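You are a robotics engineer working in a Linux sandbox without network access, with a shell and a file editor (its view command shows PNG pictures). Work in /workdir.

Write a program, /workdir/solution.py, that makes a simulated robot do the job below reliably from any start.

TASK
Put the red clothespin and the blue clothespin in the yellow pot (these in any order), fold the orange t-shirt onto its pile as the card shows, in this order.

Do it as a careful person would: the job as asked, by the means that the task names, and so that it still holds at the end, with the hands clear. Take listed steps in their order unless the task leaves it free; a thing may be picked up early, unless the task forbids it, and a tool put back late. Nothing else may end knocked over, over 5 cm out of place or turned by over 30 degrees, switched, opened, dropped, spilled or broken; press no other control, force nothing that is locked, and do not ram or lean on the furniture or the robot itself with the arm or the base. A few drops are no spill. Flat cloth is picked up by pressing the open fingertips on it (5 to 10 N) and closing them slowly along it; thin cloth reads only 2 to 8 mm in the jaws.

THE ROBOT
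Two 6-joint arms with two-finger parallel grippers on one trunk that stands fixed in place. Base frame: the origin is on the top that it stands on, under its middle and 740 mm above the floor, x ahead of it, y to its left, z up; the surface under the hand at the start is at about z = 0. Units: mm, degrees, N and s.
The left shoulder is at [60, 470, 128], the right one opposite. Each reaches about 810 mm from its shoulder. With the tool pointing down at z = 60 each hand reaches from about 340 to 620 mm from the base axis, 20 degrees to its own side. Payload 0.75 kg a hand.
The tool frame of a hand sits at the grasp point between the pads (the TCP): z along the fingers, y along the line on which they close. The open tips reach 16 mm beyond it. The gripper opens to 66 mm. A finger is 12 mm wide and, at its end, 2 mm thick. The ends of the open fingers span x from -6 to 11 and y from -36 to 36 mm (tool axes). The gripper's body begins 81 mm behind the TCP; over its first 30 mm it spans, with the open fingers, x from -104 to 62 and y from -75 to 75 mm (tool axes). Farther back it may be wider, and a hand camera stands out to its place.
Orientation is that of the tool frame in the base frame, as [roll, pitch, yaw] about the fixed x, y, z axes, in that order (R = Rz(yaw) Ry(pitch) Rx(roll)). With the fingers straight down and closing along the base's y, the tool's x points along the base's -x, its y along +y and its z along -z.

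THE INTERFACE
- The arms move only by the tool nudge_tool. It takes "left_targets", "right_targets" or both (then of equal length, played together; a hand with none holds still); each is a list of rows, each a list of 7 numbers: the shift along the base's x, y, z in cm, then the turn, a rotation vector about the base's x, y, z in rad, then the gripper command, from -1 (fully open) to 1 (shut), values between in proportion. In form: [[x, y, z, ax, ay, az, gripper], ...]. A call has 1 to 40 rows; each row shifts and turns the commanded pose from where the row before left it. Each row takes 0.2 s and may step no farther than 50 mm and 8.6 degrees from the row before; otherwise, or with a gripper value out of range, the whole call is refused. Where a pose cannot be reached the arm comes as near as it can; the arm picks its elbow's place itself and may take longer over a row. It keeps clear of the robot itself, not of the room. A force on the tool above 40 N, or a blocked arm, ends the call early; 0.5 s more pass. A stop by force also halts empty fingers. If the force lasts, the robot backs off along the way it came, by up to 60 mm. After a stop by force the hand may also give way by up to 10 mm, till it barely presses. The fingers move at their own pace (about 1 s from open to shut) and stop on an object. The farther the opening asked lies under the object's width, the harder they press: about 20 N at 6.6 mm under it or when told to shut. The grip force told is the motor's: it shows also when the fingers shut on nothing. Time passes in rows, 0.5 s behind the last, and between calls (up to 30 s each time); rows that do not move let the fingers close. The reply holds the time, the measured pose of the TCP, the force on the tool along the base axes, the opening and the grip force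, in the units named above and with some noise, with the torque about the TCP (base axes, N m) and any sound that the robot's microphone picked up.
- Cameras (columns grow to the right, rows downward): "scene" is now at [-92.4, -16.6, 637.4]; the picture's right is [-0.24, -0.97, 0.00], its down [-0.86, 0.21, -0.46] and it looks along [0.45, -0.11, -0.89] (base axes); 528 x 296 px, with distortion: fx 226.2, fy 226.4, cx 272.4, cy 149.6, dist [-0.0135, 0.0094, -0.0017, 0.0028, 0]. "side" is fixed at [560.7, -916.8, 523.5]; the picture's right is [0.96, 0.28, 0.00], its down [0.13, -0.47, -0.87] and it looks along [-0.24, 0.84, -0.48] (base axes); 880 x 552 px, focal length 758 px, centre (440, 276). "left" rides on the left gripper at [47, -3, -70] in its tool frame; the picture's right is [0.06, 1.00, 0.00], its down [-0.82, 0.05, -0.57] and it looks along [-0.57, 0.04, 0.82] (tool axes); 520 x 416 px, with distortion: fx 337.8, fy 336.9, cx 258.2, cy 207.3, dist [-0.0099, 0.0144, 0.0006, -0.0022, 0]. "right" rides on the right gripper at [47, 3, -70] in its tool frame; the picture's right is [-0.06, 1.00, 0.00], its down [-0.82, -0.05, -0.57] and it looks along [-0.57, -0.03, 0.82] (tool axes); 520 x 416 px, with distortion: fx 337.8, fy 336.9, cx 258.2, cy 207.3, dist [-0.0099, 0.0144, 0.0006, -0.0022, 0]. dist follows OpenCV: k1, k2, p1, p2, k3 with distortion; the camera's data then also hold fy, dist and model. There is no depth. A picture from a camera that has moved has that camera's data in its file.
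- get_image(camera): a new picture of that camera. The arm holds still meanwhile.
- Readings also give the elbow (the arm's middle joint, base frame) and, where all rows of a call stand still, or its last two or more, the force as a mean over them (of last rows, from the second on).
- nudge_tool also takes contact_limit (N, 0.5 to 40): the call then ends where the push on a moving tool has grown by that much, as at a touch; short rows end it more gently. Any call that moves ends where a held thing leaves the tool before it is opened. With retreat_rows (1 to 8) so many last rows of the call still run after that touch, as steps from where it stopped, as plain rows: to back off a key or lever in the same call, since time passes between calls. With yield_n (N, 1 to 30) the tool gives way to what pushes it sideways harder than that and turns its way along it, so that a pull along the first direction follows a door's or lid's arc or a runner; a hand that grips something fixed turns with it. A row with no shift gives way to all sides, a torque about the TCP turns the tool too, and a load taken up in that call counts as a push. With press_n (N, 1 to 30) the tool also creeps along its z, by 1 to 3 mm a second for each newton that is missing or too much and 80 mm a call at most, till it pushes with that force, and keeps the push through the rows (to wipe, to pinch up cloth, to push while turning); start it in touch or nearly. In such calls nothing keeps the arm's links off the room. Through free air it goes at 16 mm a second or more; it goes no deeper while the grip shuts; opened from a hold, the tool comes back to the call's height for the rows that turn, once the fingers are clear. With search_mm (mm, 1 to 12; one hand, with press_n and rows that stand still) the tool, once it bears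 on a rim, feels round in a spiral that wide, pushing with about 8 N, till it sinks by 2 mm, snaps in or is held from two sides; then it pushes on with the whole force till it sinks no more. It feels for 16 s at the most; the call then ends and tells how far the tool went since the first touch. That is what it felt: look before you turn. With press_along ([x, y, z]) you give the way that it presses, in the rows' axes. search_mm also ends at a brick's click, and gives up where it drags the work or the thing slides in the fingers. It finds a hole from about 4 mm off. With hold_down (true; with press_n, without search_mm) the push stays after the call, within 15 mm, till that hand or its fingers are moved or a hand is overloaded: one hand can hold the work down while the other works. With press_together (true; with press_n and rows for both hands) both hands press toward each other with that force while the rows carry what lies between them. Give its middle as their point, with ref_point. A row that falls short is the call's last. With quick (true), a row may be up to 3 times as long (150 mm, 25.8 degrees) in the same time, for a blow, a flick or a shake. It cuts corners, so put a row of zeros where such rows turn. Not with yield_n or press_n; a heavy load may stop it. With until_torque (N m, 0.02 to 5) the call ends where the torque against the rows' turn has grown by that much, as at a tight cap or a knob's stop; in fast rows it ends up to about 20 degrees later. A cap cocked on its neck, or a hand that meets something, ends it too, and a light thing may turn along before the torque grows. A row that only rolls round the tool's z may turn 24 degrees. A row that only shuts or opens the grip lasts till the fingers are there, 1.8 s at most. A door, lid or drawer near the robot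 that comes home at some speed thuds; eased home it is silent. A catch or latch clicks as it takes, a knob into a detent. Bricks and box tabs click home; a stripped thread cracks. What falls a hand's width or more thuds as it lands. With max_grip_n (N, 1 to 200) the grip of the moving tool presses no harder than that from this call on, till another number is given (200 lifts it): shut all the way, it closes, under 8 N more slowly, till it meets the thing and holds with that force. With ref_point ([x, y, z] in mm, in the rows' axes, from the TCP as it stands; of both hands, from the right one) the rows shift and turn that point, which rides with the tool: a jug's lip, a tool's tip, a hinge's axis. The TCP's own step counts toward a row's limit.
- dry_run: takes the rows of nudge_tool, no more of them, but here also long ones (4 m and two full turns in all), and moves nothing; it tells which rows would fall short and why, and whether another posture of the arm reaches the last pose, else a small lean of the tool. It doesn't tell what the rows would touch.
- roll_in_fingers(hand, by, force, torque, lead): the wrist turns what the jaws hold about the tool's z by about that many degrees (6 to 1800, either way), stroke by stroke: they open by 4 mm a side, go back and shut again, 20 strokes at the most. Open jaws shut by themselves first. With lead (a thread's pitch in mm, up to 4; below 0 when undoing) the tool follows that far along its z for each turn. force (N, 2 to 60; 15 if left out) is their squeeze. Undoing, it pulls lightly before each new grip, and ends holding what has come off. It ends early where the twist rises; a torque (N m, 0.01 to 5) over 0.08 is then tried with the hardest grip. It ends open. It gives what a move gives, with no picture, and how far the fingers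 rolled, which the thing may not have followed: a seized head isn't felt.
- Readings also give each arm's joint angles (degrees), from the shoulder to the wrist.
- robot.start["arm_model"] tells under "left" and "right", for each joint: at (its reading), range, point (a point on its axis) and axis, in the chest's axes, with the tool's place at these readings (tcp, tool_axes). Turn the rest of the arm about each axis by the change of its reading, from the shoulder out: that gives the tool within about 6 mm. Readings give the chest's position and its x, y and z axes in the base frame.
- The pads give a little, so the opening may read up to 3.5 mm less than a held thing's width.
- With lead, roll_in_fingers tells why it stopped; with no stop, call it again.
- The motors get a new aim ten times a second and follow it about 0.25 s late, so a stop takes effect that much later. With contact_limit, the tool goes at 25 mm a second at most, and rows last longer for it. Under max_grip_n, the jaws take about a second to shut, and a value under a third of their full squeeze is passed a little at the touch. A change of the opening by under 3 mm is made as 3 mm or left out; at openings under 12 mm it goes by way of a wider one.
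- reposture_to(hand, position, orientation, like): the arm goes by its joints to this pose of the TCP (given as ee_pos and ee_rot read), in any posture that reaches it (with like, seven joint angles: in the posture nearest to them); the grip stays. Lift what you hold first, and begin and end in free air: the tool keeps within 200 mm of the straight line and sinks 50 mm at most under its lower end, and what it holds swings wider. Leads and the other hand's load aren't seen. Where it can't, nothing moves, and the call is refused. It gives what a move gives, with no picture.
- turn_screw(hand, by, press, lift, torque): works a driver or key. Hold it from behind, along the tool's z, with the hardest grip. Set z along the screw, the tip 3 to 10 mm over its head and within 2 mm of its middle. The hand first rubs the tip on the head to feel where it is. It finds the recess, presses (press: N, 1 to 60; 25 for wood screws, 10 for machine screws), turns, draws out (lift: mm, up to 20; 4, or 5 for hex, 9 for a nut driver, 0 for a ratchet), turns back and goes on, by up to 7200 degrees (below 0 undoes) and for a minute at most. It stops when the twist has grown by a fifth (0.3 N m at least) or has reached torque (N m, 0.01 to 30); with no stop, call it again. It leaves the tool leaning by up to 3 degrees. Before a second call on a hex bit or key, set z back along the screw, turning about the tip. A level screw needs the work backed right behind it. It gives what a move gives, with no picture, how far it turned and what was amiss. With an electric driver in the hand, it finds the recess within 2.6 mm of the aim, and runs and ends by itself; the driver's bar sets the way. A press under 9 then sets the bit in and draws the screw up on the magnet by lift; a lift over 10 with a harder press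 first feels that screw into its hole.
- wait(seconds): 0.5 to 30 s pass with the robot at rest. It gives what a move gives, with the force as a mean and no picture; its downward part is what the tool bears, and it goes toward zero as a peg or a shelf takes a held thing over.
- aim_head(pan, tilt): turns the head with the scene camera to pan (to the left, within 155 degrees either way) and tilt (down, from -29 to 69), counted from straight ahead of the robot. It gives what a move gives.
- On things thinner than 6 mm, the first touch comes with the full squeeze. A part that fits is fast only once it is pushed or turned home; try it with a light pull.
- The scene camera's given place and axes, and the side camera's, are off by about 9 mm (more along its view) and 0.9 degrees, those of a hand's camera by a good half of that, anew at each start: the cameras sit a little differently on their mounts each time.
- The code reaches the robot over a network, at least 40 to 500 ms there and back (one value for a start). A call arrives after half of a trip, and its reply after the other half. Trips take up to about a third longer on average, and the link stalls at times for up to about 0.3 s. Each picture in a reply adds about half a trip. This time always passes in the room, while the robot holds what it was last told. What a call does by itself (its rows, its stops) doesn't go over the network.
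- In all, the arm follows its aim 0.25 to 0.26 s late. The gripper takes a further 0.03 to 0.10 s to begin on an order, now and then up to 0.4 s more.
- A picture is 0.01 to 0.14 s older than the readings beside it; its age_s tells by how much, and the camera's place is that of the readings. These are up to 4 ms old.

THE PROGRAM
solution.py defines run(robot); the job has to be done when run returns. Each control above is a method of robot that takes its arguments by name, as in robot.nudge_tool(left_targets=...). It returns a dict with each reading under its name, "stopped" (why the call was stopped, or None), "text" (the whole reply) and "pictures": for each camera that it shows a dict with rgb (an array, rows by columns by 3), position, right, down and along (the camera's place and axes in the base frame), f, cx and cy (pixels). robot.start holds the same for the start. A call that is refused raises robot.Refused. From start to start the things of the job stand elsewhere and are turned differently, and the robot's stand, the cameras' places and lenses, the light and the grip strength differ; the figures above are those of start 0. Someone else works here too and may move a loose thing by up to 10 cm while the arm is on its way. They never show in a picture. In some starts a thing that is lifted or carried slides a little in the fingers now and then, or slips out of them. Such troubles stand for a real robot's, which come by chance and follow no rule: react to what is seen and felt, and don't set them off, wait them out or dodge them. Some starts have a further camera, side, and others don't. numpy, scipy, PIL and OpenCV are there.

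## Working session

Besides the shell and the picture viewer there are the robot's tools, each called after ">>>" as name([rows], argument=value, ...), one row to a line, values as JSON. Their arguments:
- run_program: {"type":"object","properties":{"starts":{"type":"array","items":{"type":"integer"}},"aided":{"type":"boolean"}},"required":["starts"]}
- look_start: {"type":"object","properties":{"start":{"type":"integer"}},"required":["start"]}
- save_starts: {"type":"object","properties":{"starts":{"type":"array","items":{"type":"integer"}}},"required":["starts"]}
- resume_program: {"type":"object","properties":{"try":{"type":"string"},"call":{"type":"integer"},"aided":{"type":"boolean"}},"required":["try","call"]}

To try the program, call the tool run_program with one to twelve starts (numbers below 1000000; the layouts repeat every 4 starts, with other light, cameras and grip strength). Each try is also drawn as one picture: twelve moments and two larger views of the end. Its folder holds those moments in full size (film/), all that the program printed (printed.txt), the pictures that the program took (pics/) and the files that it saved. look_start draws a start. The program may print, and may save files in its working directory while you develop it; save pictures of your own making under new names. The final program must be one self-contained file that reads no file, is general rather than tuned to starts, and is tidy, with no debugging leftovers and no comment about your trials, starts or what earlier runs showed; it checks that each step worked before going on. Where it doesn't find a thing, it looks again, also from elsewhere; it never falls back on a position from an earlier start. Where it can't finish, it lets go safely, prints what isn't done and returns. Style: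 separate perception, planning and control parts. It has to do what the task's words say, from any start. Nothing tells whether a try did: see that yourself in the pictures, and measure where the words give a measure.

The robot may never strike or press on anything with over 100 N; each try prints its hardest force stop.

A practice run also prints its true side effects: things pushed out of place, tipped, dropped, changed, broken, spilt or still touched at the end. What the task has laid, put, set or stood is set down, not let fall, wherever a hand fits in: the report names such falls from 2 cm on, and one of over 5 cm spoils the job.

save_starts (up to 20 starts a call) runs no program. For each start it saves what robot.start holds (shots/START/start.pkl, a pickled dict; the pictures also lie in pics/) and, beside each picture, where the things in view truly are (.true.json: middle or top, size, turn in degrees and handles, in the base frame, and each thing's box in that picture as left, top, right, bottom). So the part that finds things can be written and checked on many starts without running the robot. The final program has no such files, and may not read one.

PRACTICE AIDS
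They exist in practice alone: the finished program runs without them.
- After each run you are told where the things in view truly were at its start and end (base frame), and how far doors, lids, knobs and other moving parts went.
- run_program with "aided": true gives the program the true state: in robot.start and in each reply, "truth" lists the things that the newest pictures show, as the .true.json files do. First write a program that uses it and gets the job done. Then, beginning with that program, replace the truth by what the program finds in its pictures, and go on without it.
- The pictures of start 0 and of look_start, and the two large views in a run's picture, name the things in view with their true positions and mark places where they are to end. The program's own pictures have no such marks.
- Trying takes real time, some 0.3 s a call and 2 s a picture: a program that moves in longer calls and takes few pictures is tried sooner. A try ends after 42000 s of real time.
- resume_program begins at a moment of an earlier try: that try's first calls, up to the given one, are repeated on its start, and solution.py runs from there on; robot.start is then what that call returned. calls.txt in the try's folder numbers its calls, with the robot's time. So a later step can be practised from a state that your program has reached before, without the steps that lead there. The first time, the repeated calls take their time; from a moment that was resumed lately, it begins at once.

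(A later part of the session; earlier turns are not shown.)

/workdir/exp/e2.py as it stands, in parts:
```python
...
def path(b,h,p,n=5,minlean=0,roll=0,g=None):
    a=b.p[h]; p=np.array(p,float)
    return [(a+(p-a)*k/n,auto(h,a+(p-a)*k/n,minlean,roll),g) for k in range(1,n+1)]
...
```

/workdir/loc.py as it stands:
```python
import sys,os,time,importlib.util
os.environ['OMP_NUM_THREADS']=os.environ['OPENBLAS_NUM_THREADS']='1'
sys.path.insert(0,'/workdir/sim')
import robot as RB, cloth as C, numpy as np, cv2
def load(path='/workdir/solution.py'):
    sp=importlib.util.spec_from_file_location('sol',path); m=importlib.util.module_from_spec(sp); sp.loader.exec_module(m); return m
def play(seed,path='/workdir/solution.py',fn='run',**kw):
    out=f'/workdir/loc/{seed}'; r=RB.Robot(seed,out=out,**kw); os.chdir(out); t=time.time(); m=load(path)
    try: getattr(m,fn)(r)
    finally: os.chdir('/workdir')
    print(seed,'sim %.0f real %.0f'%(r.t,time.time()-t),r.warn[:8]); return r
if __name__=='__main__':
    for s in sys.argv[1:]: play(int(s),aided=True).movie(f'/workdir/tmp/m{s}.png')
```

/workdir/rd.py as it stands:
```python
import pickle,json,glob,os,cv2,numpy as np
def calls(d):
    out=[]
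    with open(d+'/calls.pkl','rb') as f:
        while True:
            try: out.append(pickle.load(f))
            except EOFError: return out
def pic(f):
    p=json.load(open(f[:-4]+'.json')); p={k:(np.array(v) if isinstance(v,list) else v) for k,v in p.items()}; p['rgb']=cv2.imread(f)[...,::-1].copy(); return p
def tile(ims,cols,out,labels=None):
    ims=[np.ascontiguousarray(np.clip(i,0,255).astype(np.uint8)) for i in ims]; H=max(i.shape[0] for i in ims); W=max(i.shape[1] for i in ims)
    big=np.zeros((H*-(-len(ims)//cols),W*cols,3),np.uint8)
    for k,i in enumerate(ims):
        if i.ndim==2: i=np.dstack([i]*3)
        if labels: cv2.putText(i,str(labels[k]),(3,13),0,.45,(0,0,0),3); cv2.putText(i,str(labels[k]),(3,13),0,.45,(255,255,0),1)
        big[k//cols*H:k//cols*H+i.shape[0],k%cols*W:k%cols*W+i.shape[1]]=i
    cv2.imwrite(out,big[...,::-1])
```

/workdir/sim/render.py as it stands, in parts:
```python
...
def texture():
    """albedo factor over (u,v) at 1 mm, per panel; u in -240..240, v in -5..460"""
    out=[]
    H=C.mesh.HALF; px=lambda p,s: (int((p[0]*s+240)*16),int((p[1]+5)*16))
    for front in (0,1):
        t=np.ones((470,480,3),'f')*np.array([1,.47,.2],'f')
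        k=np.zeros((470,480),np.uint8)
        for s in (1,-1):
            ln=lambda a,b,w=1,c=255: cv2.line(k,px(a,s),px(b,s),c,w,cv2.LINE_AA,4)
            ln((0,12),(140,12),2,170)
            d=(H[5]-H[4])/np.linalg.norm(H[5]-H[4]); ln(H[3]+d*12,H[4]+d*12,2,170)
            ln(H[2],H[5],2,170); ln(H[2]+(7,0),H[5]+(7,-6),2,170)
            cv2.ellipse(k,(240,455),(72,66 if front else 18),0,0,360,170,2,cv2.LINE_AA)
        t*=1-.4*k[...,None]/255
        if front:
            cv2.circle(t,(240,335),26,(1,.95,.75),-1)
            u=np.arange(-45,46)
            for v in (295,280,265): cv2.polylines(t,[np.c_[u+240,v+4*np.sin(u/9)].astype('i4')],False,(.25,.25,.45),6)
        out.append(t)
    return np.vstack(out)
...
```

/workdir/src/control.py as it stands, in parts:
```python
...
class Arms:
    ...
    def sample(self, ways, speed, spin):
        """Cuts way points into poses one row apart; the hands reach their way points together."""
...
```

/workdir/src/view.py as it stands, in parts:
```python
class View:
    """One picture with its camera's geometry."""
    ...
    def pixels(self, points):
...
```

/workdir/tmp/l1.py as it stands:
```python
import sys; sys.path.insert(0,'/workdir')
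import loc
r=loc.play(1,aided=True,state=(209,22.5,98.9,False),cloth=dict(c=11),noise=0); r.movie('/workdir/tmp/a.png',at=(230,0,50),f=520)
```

```bash
cd /workdir && sed -i 's/240/260/g; s/480/520/g; s/(0,12),(140,12)/(0,15),(156,15)/; s/(260,455),(72,66/(260,430),(66,66/; s/(260,335),26/(260,308),21/; s/for v in (295,280,265)/for v in (277,266,255)/; s/np.arange(-45,46)/np.arange(-38,39)/; s/v+4\*np.sin(u\/9)/v+0*u/' sim/render.py && python3 tmp/l1.py; cat loc/1/log.txt | cut -c1-150
```

```text
1 sim 77 real 38 [(2.3, 'left presses hard'), (2.3, 'right presses hard'), (2.4, 'left presses hard'), (2.4, 'right presses hard'), (2.5, 'left presses hard'), (2.5, 'right presses hard'), (2.5, 'left presses hard'), (2.5, 'right presses hard')]
over #1 t=3.4 real=1 | l [ 83 127  34] e[0 0 0] F[0 0 0] g36.0 | r [  99 -191   34] e[0 0 0] F[0 0 0] g44.0
pressed #2 t=5.2 real=2 | l [ 83 127  20] e[0 0 0] F[0 0 0] g36.0 | r [  99 -191   20] e[0 0 0] F[0 0 0] g44.0
pinched #5 t=7.6 real=3 | l [ 83 127  20] e[0 0 0] F[0 0 0] g3.6 | r [  99 -191   20] e[0 0 0] F[0 0 0] g1.8
   truth [[157, -188, 80], [371, -171, 8], [433, 152, 1], [38, 121, 1], [180, 229, 1]] 0.77 86.0
folded #10 t=12.6 real=5 | l [197 145  32] e[0 0 0] F[0 0 0] g3.6 | r [ 220 -172   32] e[0 0 0] F[0 0 0] g1.8
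   truth [[218, -179, 32], [365, -172, 14], [434, 152, 1], [76, 130, 1], [176, 225, 1]] 0.63 47.0
   truth [[199, -178, 25], [370, -172, 1], [434, 152, 1], [122, 150, 1], [212, 213, 7]] 0.57 55.0
over #18 t=21.3 real=10 | l [389 165  34] e[0 0 0] F[0 0 0] g36.0 | r [ 379 -137   34] e[0 0 0] F[0 0 0] g40.0
pressed #19 t=23.1 real=11 | l [389 165  20] e[0 0 0] F[0 0 0] g36.0 | r [ 379 -137   16] e[0 0 0] F[0 0 0] g40.0
pinched #22 t=25.5 real=13 | l [389 165  20] e[0 0 0] F[0 0 0] g3.6 | r [ 379 -137   16] e[0 0 0] F[0 0 0] g0.0
   truth [[211, -177, 24], [378, -144, 6], [326, 161, 104], [124, 149, 1], [218, 216, 6]] 0.43 114.0
folded #27 t=30.7 real=16 | l [181 132  32] e[0 0 0] F[0 0 0] g3.6 | r [ 283 -152   32] e[0 0 0] F[0 0 0] g0.0
   truth [[210, -177, 26], [300, -156, 17], [205, 120, 33], [89, 134, 1], [197, 217, 6]] 0.36 58.0
   truth [[204, -175, 25], [340, -150, 24], [204, 141, 59], [82, 107, 1], [192, 215, 13]] 0.37 61.0
over #41 t=49.2 real=23 | l [ 320 -154   38] e[0 0 0] F[0 0 0] g50.0 | r [ 158 -180   38] e[0 0 0] F[0 0 0] g50.0
pressed #42 t=51.0 real=24 | l [ 319 -167   19] e[0 0 0] F[0 0 0] g50.0 | r [ 161 -180   20] e[0 0 0] F[0 0 0] g50.0
pinched #45 t=53.4 real=25 | l [ 318 -171   14] e[0 0 0] F[0 0 0] g0.0 | r [ 161 -179   16] e[0 0 0] F[0 0 0] g0.0
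   truth [[204, -175, 25], [343, -149, 24], [204, 140, 58], [81, 107, 1], [195, 215, 11]] 0.37 62.0
folded #50 t=60.5 real=29 | l [263 193  42] e[0 0 0] F[0 0 0] g0.0 | r [105 168  42] e[0 0 0] F[0 0 0] g0.0
   truth [[204, -175, 25], [343, -149, 24], [204, 140, 58], [81, 107, 1], [195, 215, 11]] 0.37 62.0
   truth [[204, -175, 25], [343, -149, 24], [204, 140, 58], [81, 107, 1], [195, 215, 11]] 0.37 62.0
```

View /workdir/tmp/a.png

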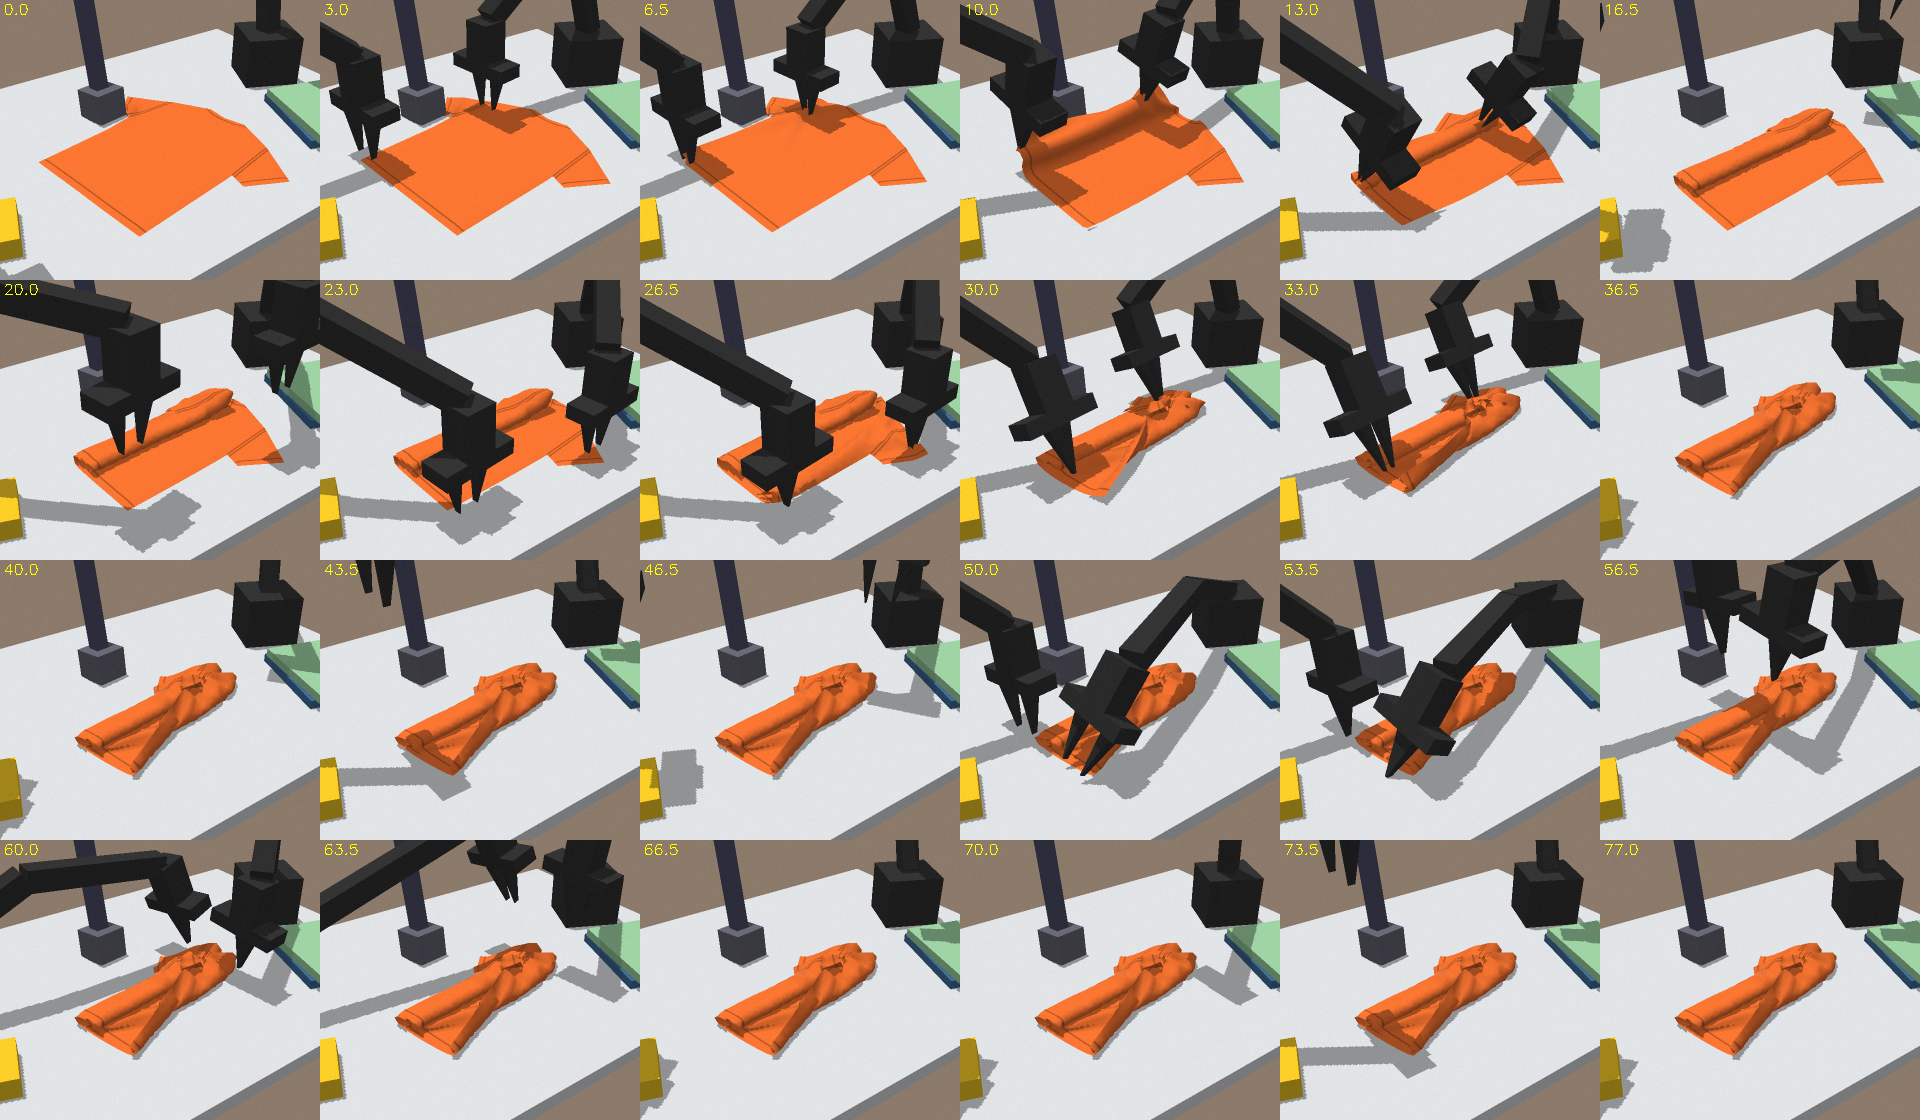

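>>> resume_program(try="009_start9", call=35, aided=true)

```text
start 9: the program ran to its end; ended at 143 s after 67 calls; force stops 0; side effects: none; picture: runs/011_start9/film.png
truly, at the start (base frame, mm): red clothespin middle [408.0, -382.0, 9.0], turned 75.0 degrees; yellow pot top [251.0, -377.0, 4.0], turned 71.0 degrees; blue clothespin middle [385.0, -325.0, 9.0], turned 90.0 degrees; orange t-shirt middle [284.0, -12.0, 34.0], its own corners (two of the hem, then the upper outer ends) [[278.0, -53.0, 1.0], [258.0, -3.0, 2.0], [277.0, 103.0, 1.0], [343.0, -50.0, 1.0]], the middle of its top edge [276.0, 24.0, 44.0], 18% lying open; folded green t-shirt middle [318.0, 414.0, 31.0], turned 73.0 degrees; folded blue t-shirt middle [308.0, 412.0, 10.0], turned 70.0 degrees; pot middle [251.0, -377.0, 20.0], turned 71.0 degrees
truly, at the end (base frame, mm): red clothespin middle [408.0, -382.0, 9.0], turned 75.0 degrees; yellow pot top [251.0, -377.0, 4.0], turned 71.0 degrees; blue clothespin middle [385.0, -325.0, 9.0], turned 90.0 degrees; orange t-shirt middle [158.0, 119.0, 15.0], its own corners (two of the hem, then the upper outer ends) [[116.0, 130.0, 36.0], [99.0, -26.0, 4.0], [209.0, 168.0, 41.0], [209.0, 183.0, 9.0]], the middle of its top edge [201.0, 248.0, 2.0], 28% lying open; folded green t-shirt middle [318.0, 414.0, 31.0], turned 73.0 degrees; pot middle [251.0, -377.0, 20.0], turned 71.0 degrees; folded blue t-shirt middle [308.0, 412.0, 10.0], turned 70.0 degrees
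truly, parts that move: green mailer front wall turns from 90 (shut) to 0 (open) degrees: 0 at the start, 0 to 0 on the way, 0 at the end; green mailer right front ear turns from 90 (shut) to 0 (open) degrees: -0 at the start, -0 to -0 on the way, -0 at the end
```

```bash
cd /workdir; cat runs/011_start9/log.txt | cut -c1-170; cat > sheet.py <<'E'
# sheet.py run [first last]: side crops + rectified scene + hand pictures of a try
import sys; sys.path.insert(0,'.')
from rd import *
exec(open('src/control.py').read()+open('src/view.py').read())
d='runs/'+sys.argv[1]; kinds=sys.argv[2].split(','); lo,hi=(int(x) for x in sys.argv[3:5]) if len(sys.argv)>4 else (0,9999); cols=int(sys.argv[5]) if len(sys.argv)>5 else 4
G=np.insert(np.stack(np.mgrid[530:0:-1.6,540:-260:-1.7],-1).astype(float),2,8,-1); ims=[];lab=[]
for f in sorted(glob.glob(d+'/pics/*.png')):
    n,k=os.path.basename(f)[:-4].split('_')
    if k not in kinds or not lo<=int(n)<=hi: continue
    v=View(pic(f))
    if k=='scene': im=v.sample(v.rgb,G)
    elif k=='side':
        c=v.pixels([250,110,60]); s=470/(760*v.lens[0,0]/np.linalg.norm(v.eye-[250,110,60])/1.25); im=cv2.warpAffine(v.rgb,np.array([[s,0,235-s*c[0]],[0,s,166-s*c[1]]]),(470,332),flags=cv2.INTER_CUBIC)
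    else: im=v.rgb[:332,25:495]
    ims.append(im); lab.append(n+k[:2])
tile(ims,cols,'tmp/a.png',lab)
E
python3 sheet.py 011_start9 scene,side
```

```text
over #2 t=61.7 real=259 | l [ 82 132  30] e[ 2 10 -2] F[0 5 1] g35.5 | r [  98 -194   35] e[-1 -3  1] F[1 0 4] g44.0
pressed #3 t=63.4 real=283 | l [ 82 126  23] e[0 0 0] F[ 1  0 12] g35.5 | r [  98 -194   21] e[0 0 0] F[0 1 2] g44.0
pinched #6 t=70.8 real=416 | l [ 80 125  22] e[0 0 0] F[-1  2 10] g2.2 | r [  99 -192   18] e[0 0 0] F[ 2 -1 11] g3.0
   truth [[149, -209, 58], [392, -160, 5], [430, 174, 10], [145, 151, 46], [175, 227, 2]] 0.81 70.0
folded #11 t=75.0 real=497 | l [193 151  27] e[-4  6 -5] F[-5  5  6] g2.2 | r [ 216 -177   27] e[-4 -5 -5] F[-5 -5  2] g3.0
   truth [[212, -196, 11], [392, -160, 5], [430, 174, 10], [197, 165, 7], [176, 227, 2]] 0.76 24.0
   truth [[225, -191, 9], [392, -160, 5], [430, 174, 10], [208, 165, 8], [181, 227, 2]] 0.75 21.0
over #20 t=83.5 real=620 | l [387 167  30] e[ 0  5 -8] F[-3  3  0] g35.5 | r [ 376 -141   28] e[ -2  -6 -12] F[-4 -5  0] g40.0
pressed #21 t=85.2 real=659 | l [389 164  20] e[0 0 0] F[2 0 6] g35.5 | r [ 379 -137   19] e[0 0 0] F[0 0 3] g40.0
pinched #24 t=88.5 real=714 | l [390 163  20] e[0 0 0] F[ 2 -2 10] g3.3 | r [ 379 -135   17] e[0 0 0] F[-2 -3  9] g3.3
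   truth [[226, -191, 9], [344, -156, 31], [320, 157, 105], [210, 164, 9], [185, 226, 2]] 0.55 112.0
folded #29 t=93.0 real=799 | l [183 133  31] e[ 2  0 -1] F[ 1 -3  4] g3.3 | r [ 282 -150   29] e[-1  2 -3] F[1 1 5] g3.3
   truth [[225, -192, 9], [309, -161, 10], [214, 141, 41], [209, 163, 11], [185, 225, 2]] 0.44 48.0
   truth [[214, -192, 8], [302, -159, 7], [210, 149, 39], [202, 165, 10], [178, 227, 2]] 0.45 42.0
over #44 t=115.3 real=1058 | l [ 319 -152   33] e[ -1   5 -19] F[-8 17 -1] g50.0 | r [ 157 -183   34] e[ 2 -5 -8] F[ 1 -4 -1] g50.0
pressed #45 t=117.0 real=1073 | l [ 321 -155   26] e[0 0 0] F[ 2 -3  3] g50.0 | r [ 158 -180   23] e[0 0 0] F[2 0 3] g50.0
pinched #48 t=120.8 real=1113 | l [ 318 -160   24] e[0 0 0] F[ 3 -6 10] g0.0 | r [ 159 -178   19] e[0 0 0] F[ 1 -1 11] g3.3
   truth [[142, -38, 90], [174, -138, 4], [211, 148, 39], [202, 164, 9], [178, 227, 2]] 0.35 140.0
folded #53 t=126.8 real=1184 | l [262 194  39] e[-1  2 -3] F[ 0 -1  4] g0.0 | r [108 164  35] e[ 3 -4 -7] F[ 0 -3  4] g3.3
   truth [[113, 133, 18], [102, -23, 5], [205, 168, 42], [208, 183, 9], [201, 248, 2]] 0.27 58.0
  !! #58 None [('right', 'row 3 (row 3: joint 2 at its end (1 is at the shoulder); short by 19.0 mm and 0.0 degrees)')]
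   truth [[109, 139, 40], [100, -25, 4], [208, 169, 41], [209, 183, 9], [201, 248, 2]] 0.28 57.0
```

View /workdir/tmp/a.png

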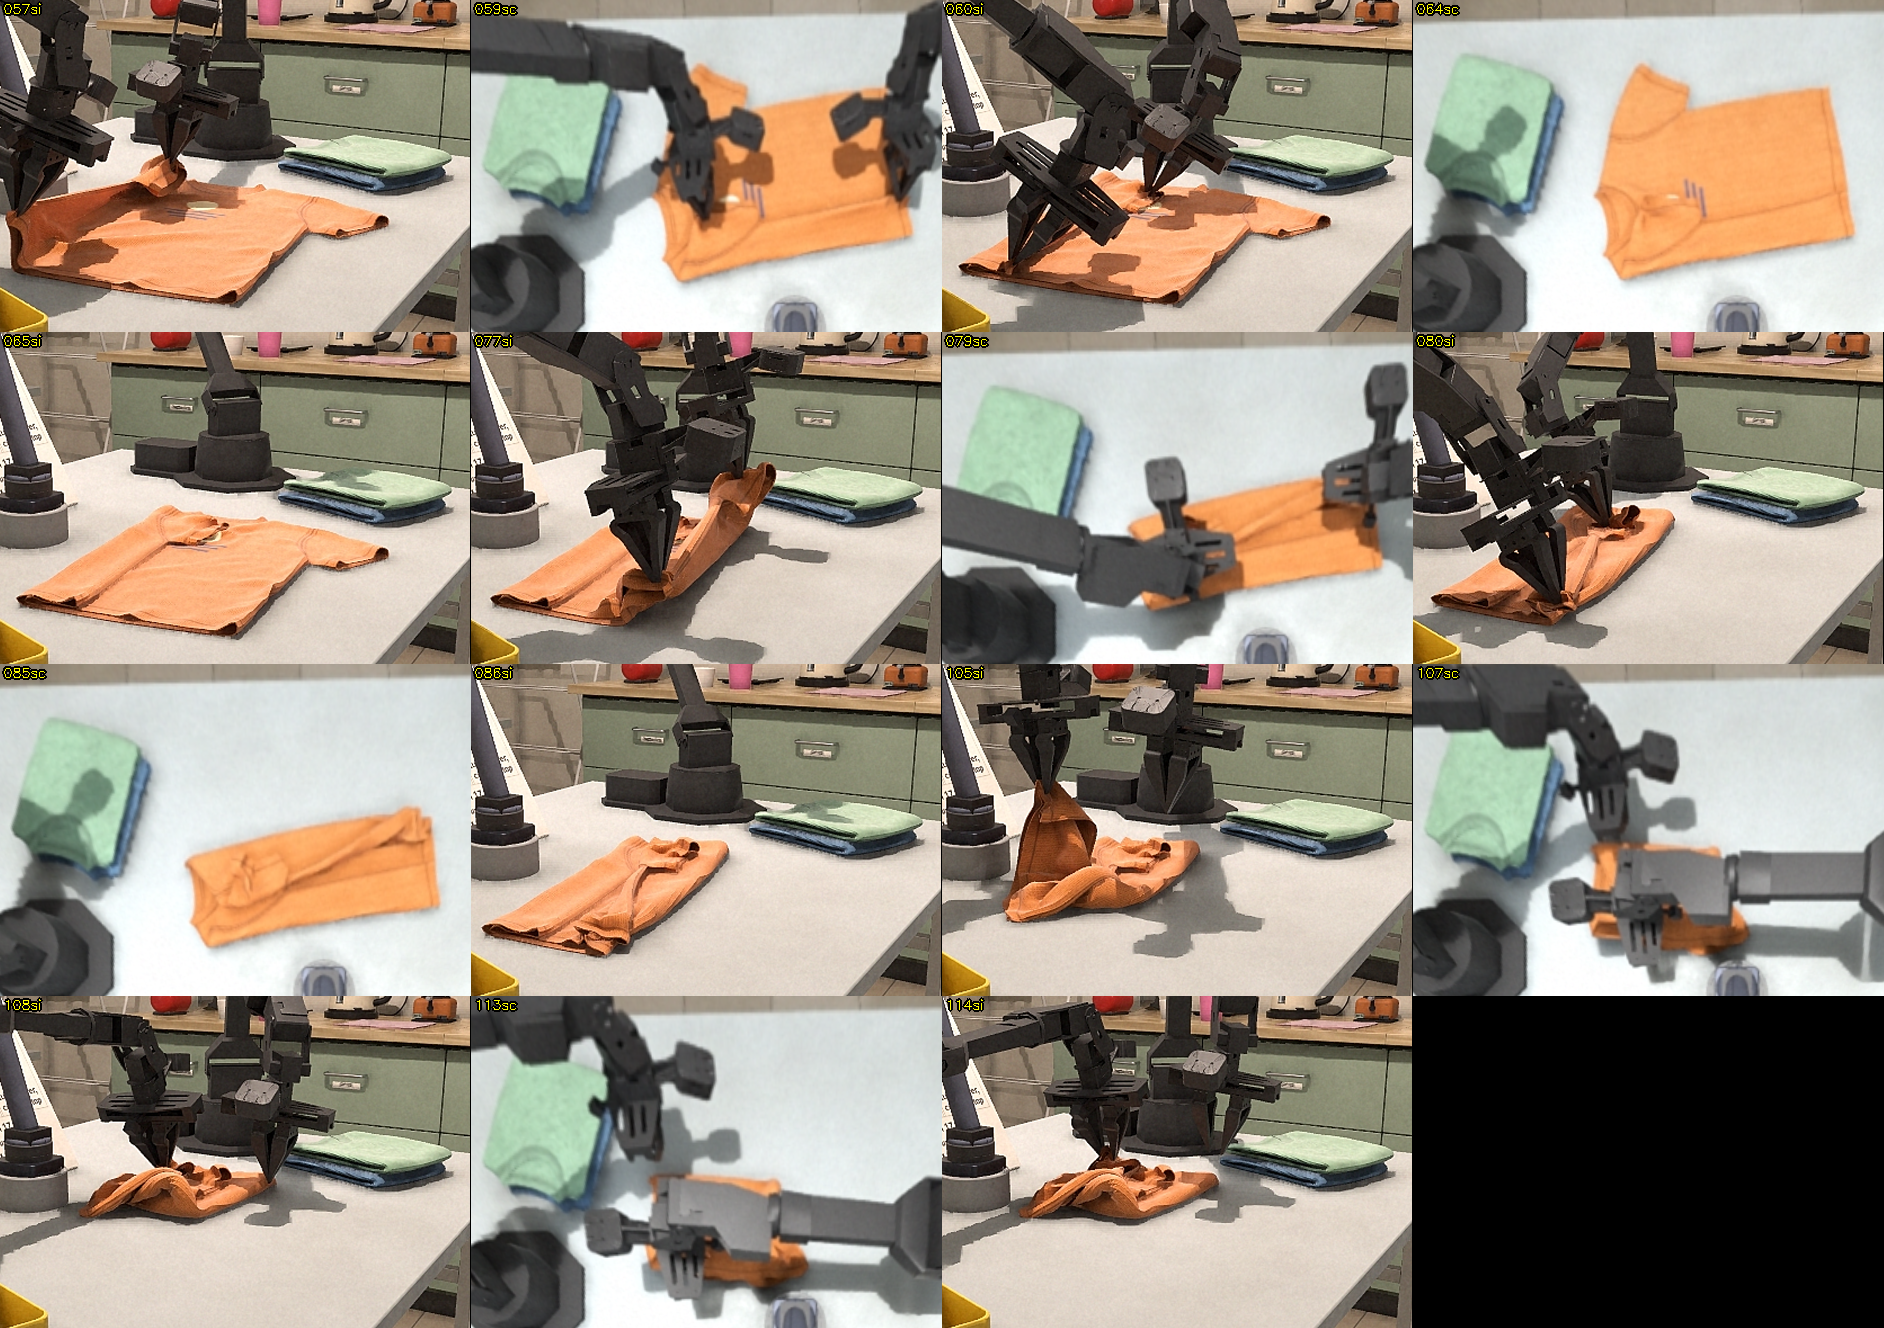

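```bash
cd /workdir && python3 sheet.py 011_start9 left,right 0 108
```

```text
(no output)
```

View /workdir/tmp/a.png

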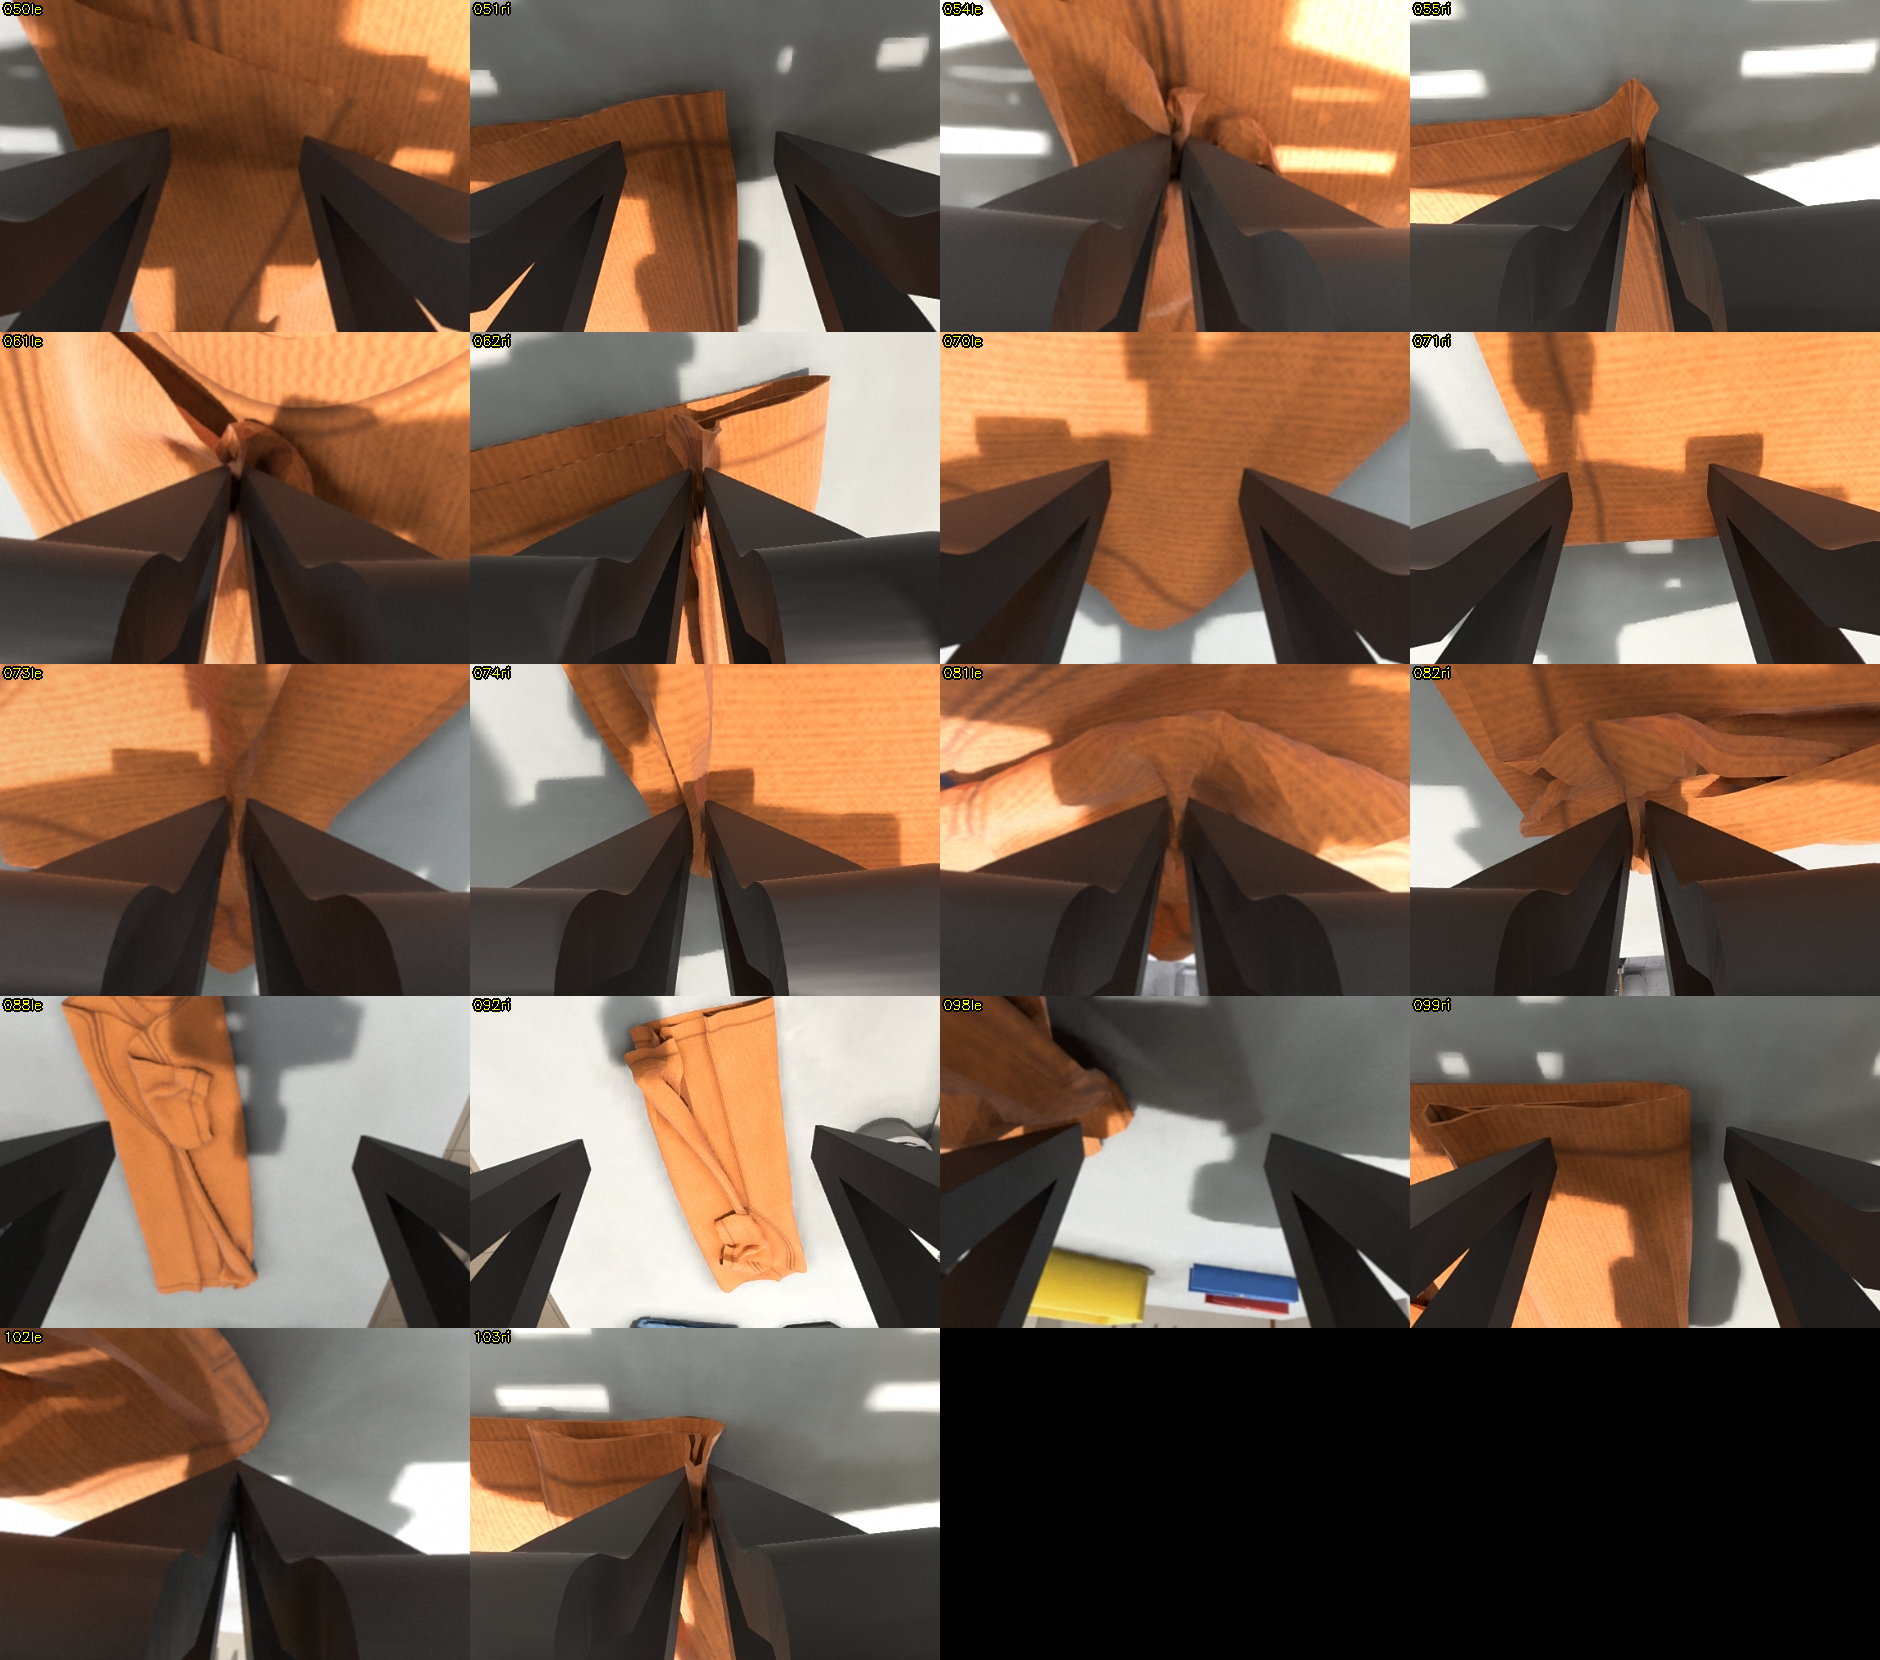

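```bash
cd /workdir; ls; ls runs; wc -l src/*.py exp/*.py sim/*.py
```

```text
__pycache__
exp
loc
loc.py
mk.sh
mont.py
pics
rd.py
runs
sheet.py
shots
sim
solution.py
src
start0
tmp
002_start1
003_start0
004_start0
004_start1
004_start2
004_start3
005_start0
005_start1
005_start10
005_start11
005_start2
005_start3
005_start4
005_start5
005_start6
005_start7
005_start8
005_start9
006_start0
006_start1
006_start10
006_start11
006_start2
006_start3
006_start4
006_start5
006_start6
006_start7
006_start8
006_start9
007_start0
007_start1
007_start2
007_start3
007_start4
007_start5
007_start6
007_start7
008_start9
009_start9
010_start5
011_start9
  195 src/control.py
   19 src/dev.py
  113 src/lib0.py
  122 src/see.py
   35 src/view.py
   21 exp/e1.py
   72 exp/e2.py
   64 exp/e3.py
  129 exp/e4.py
   41 exp/e5.py
   87 exp/e6.py
   65 exp/e7.py
   10 exp/e8.py
   49 exp/h8.py
  208 sim/cloth.py
  183 sim/jit.py
   39 sim/mesh.py
   58 sim/render.py
  197 sim/robot.py
 1707 total
```

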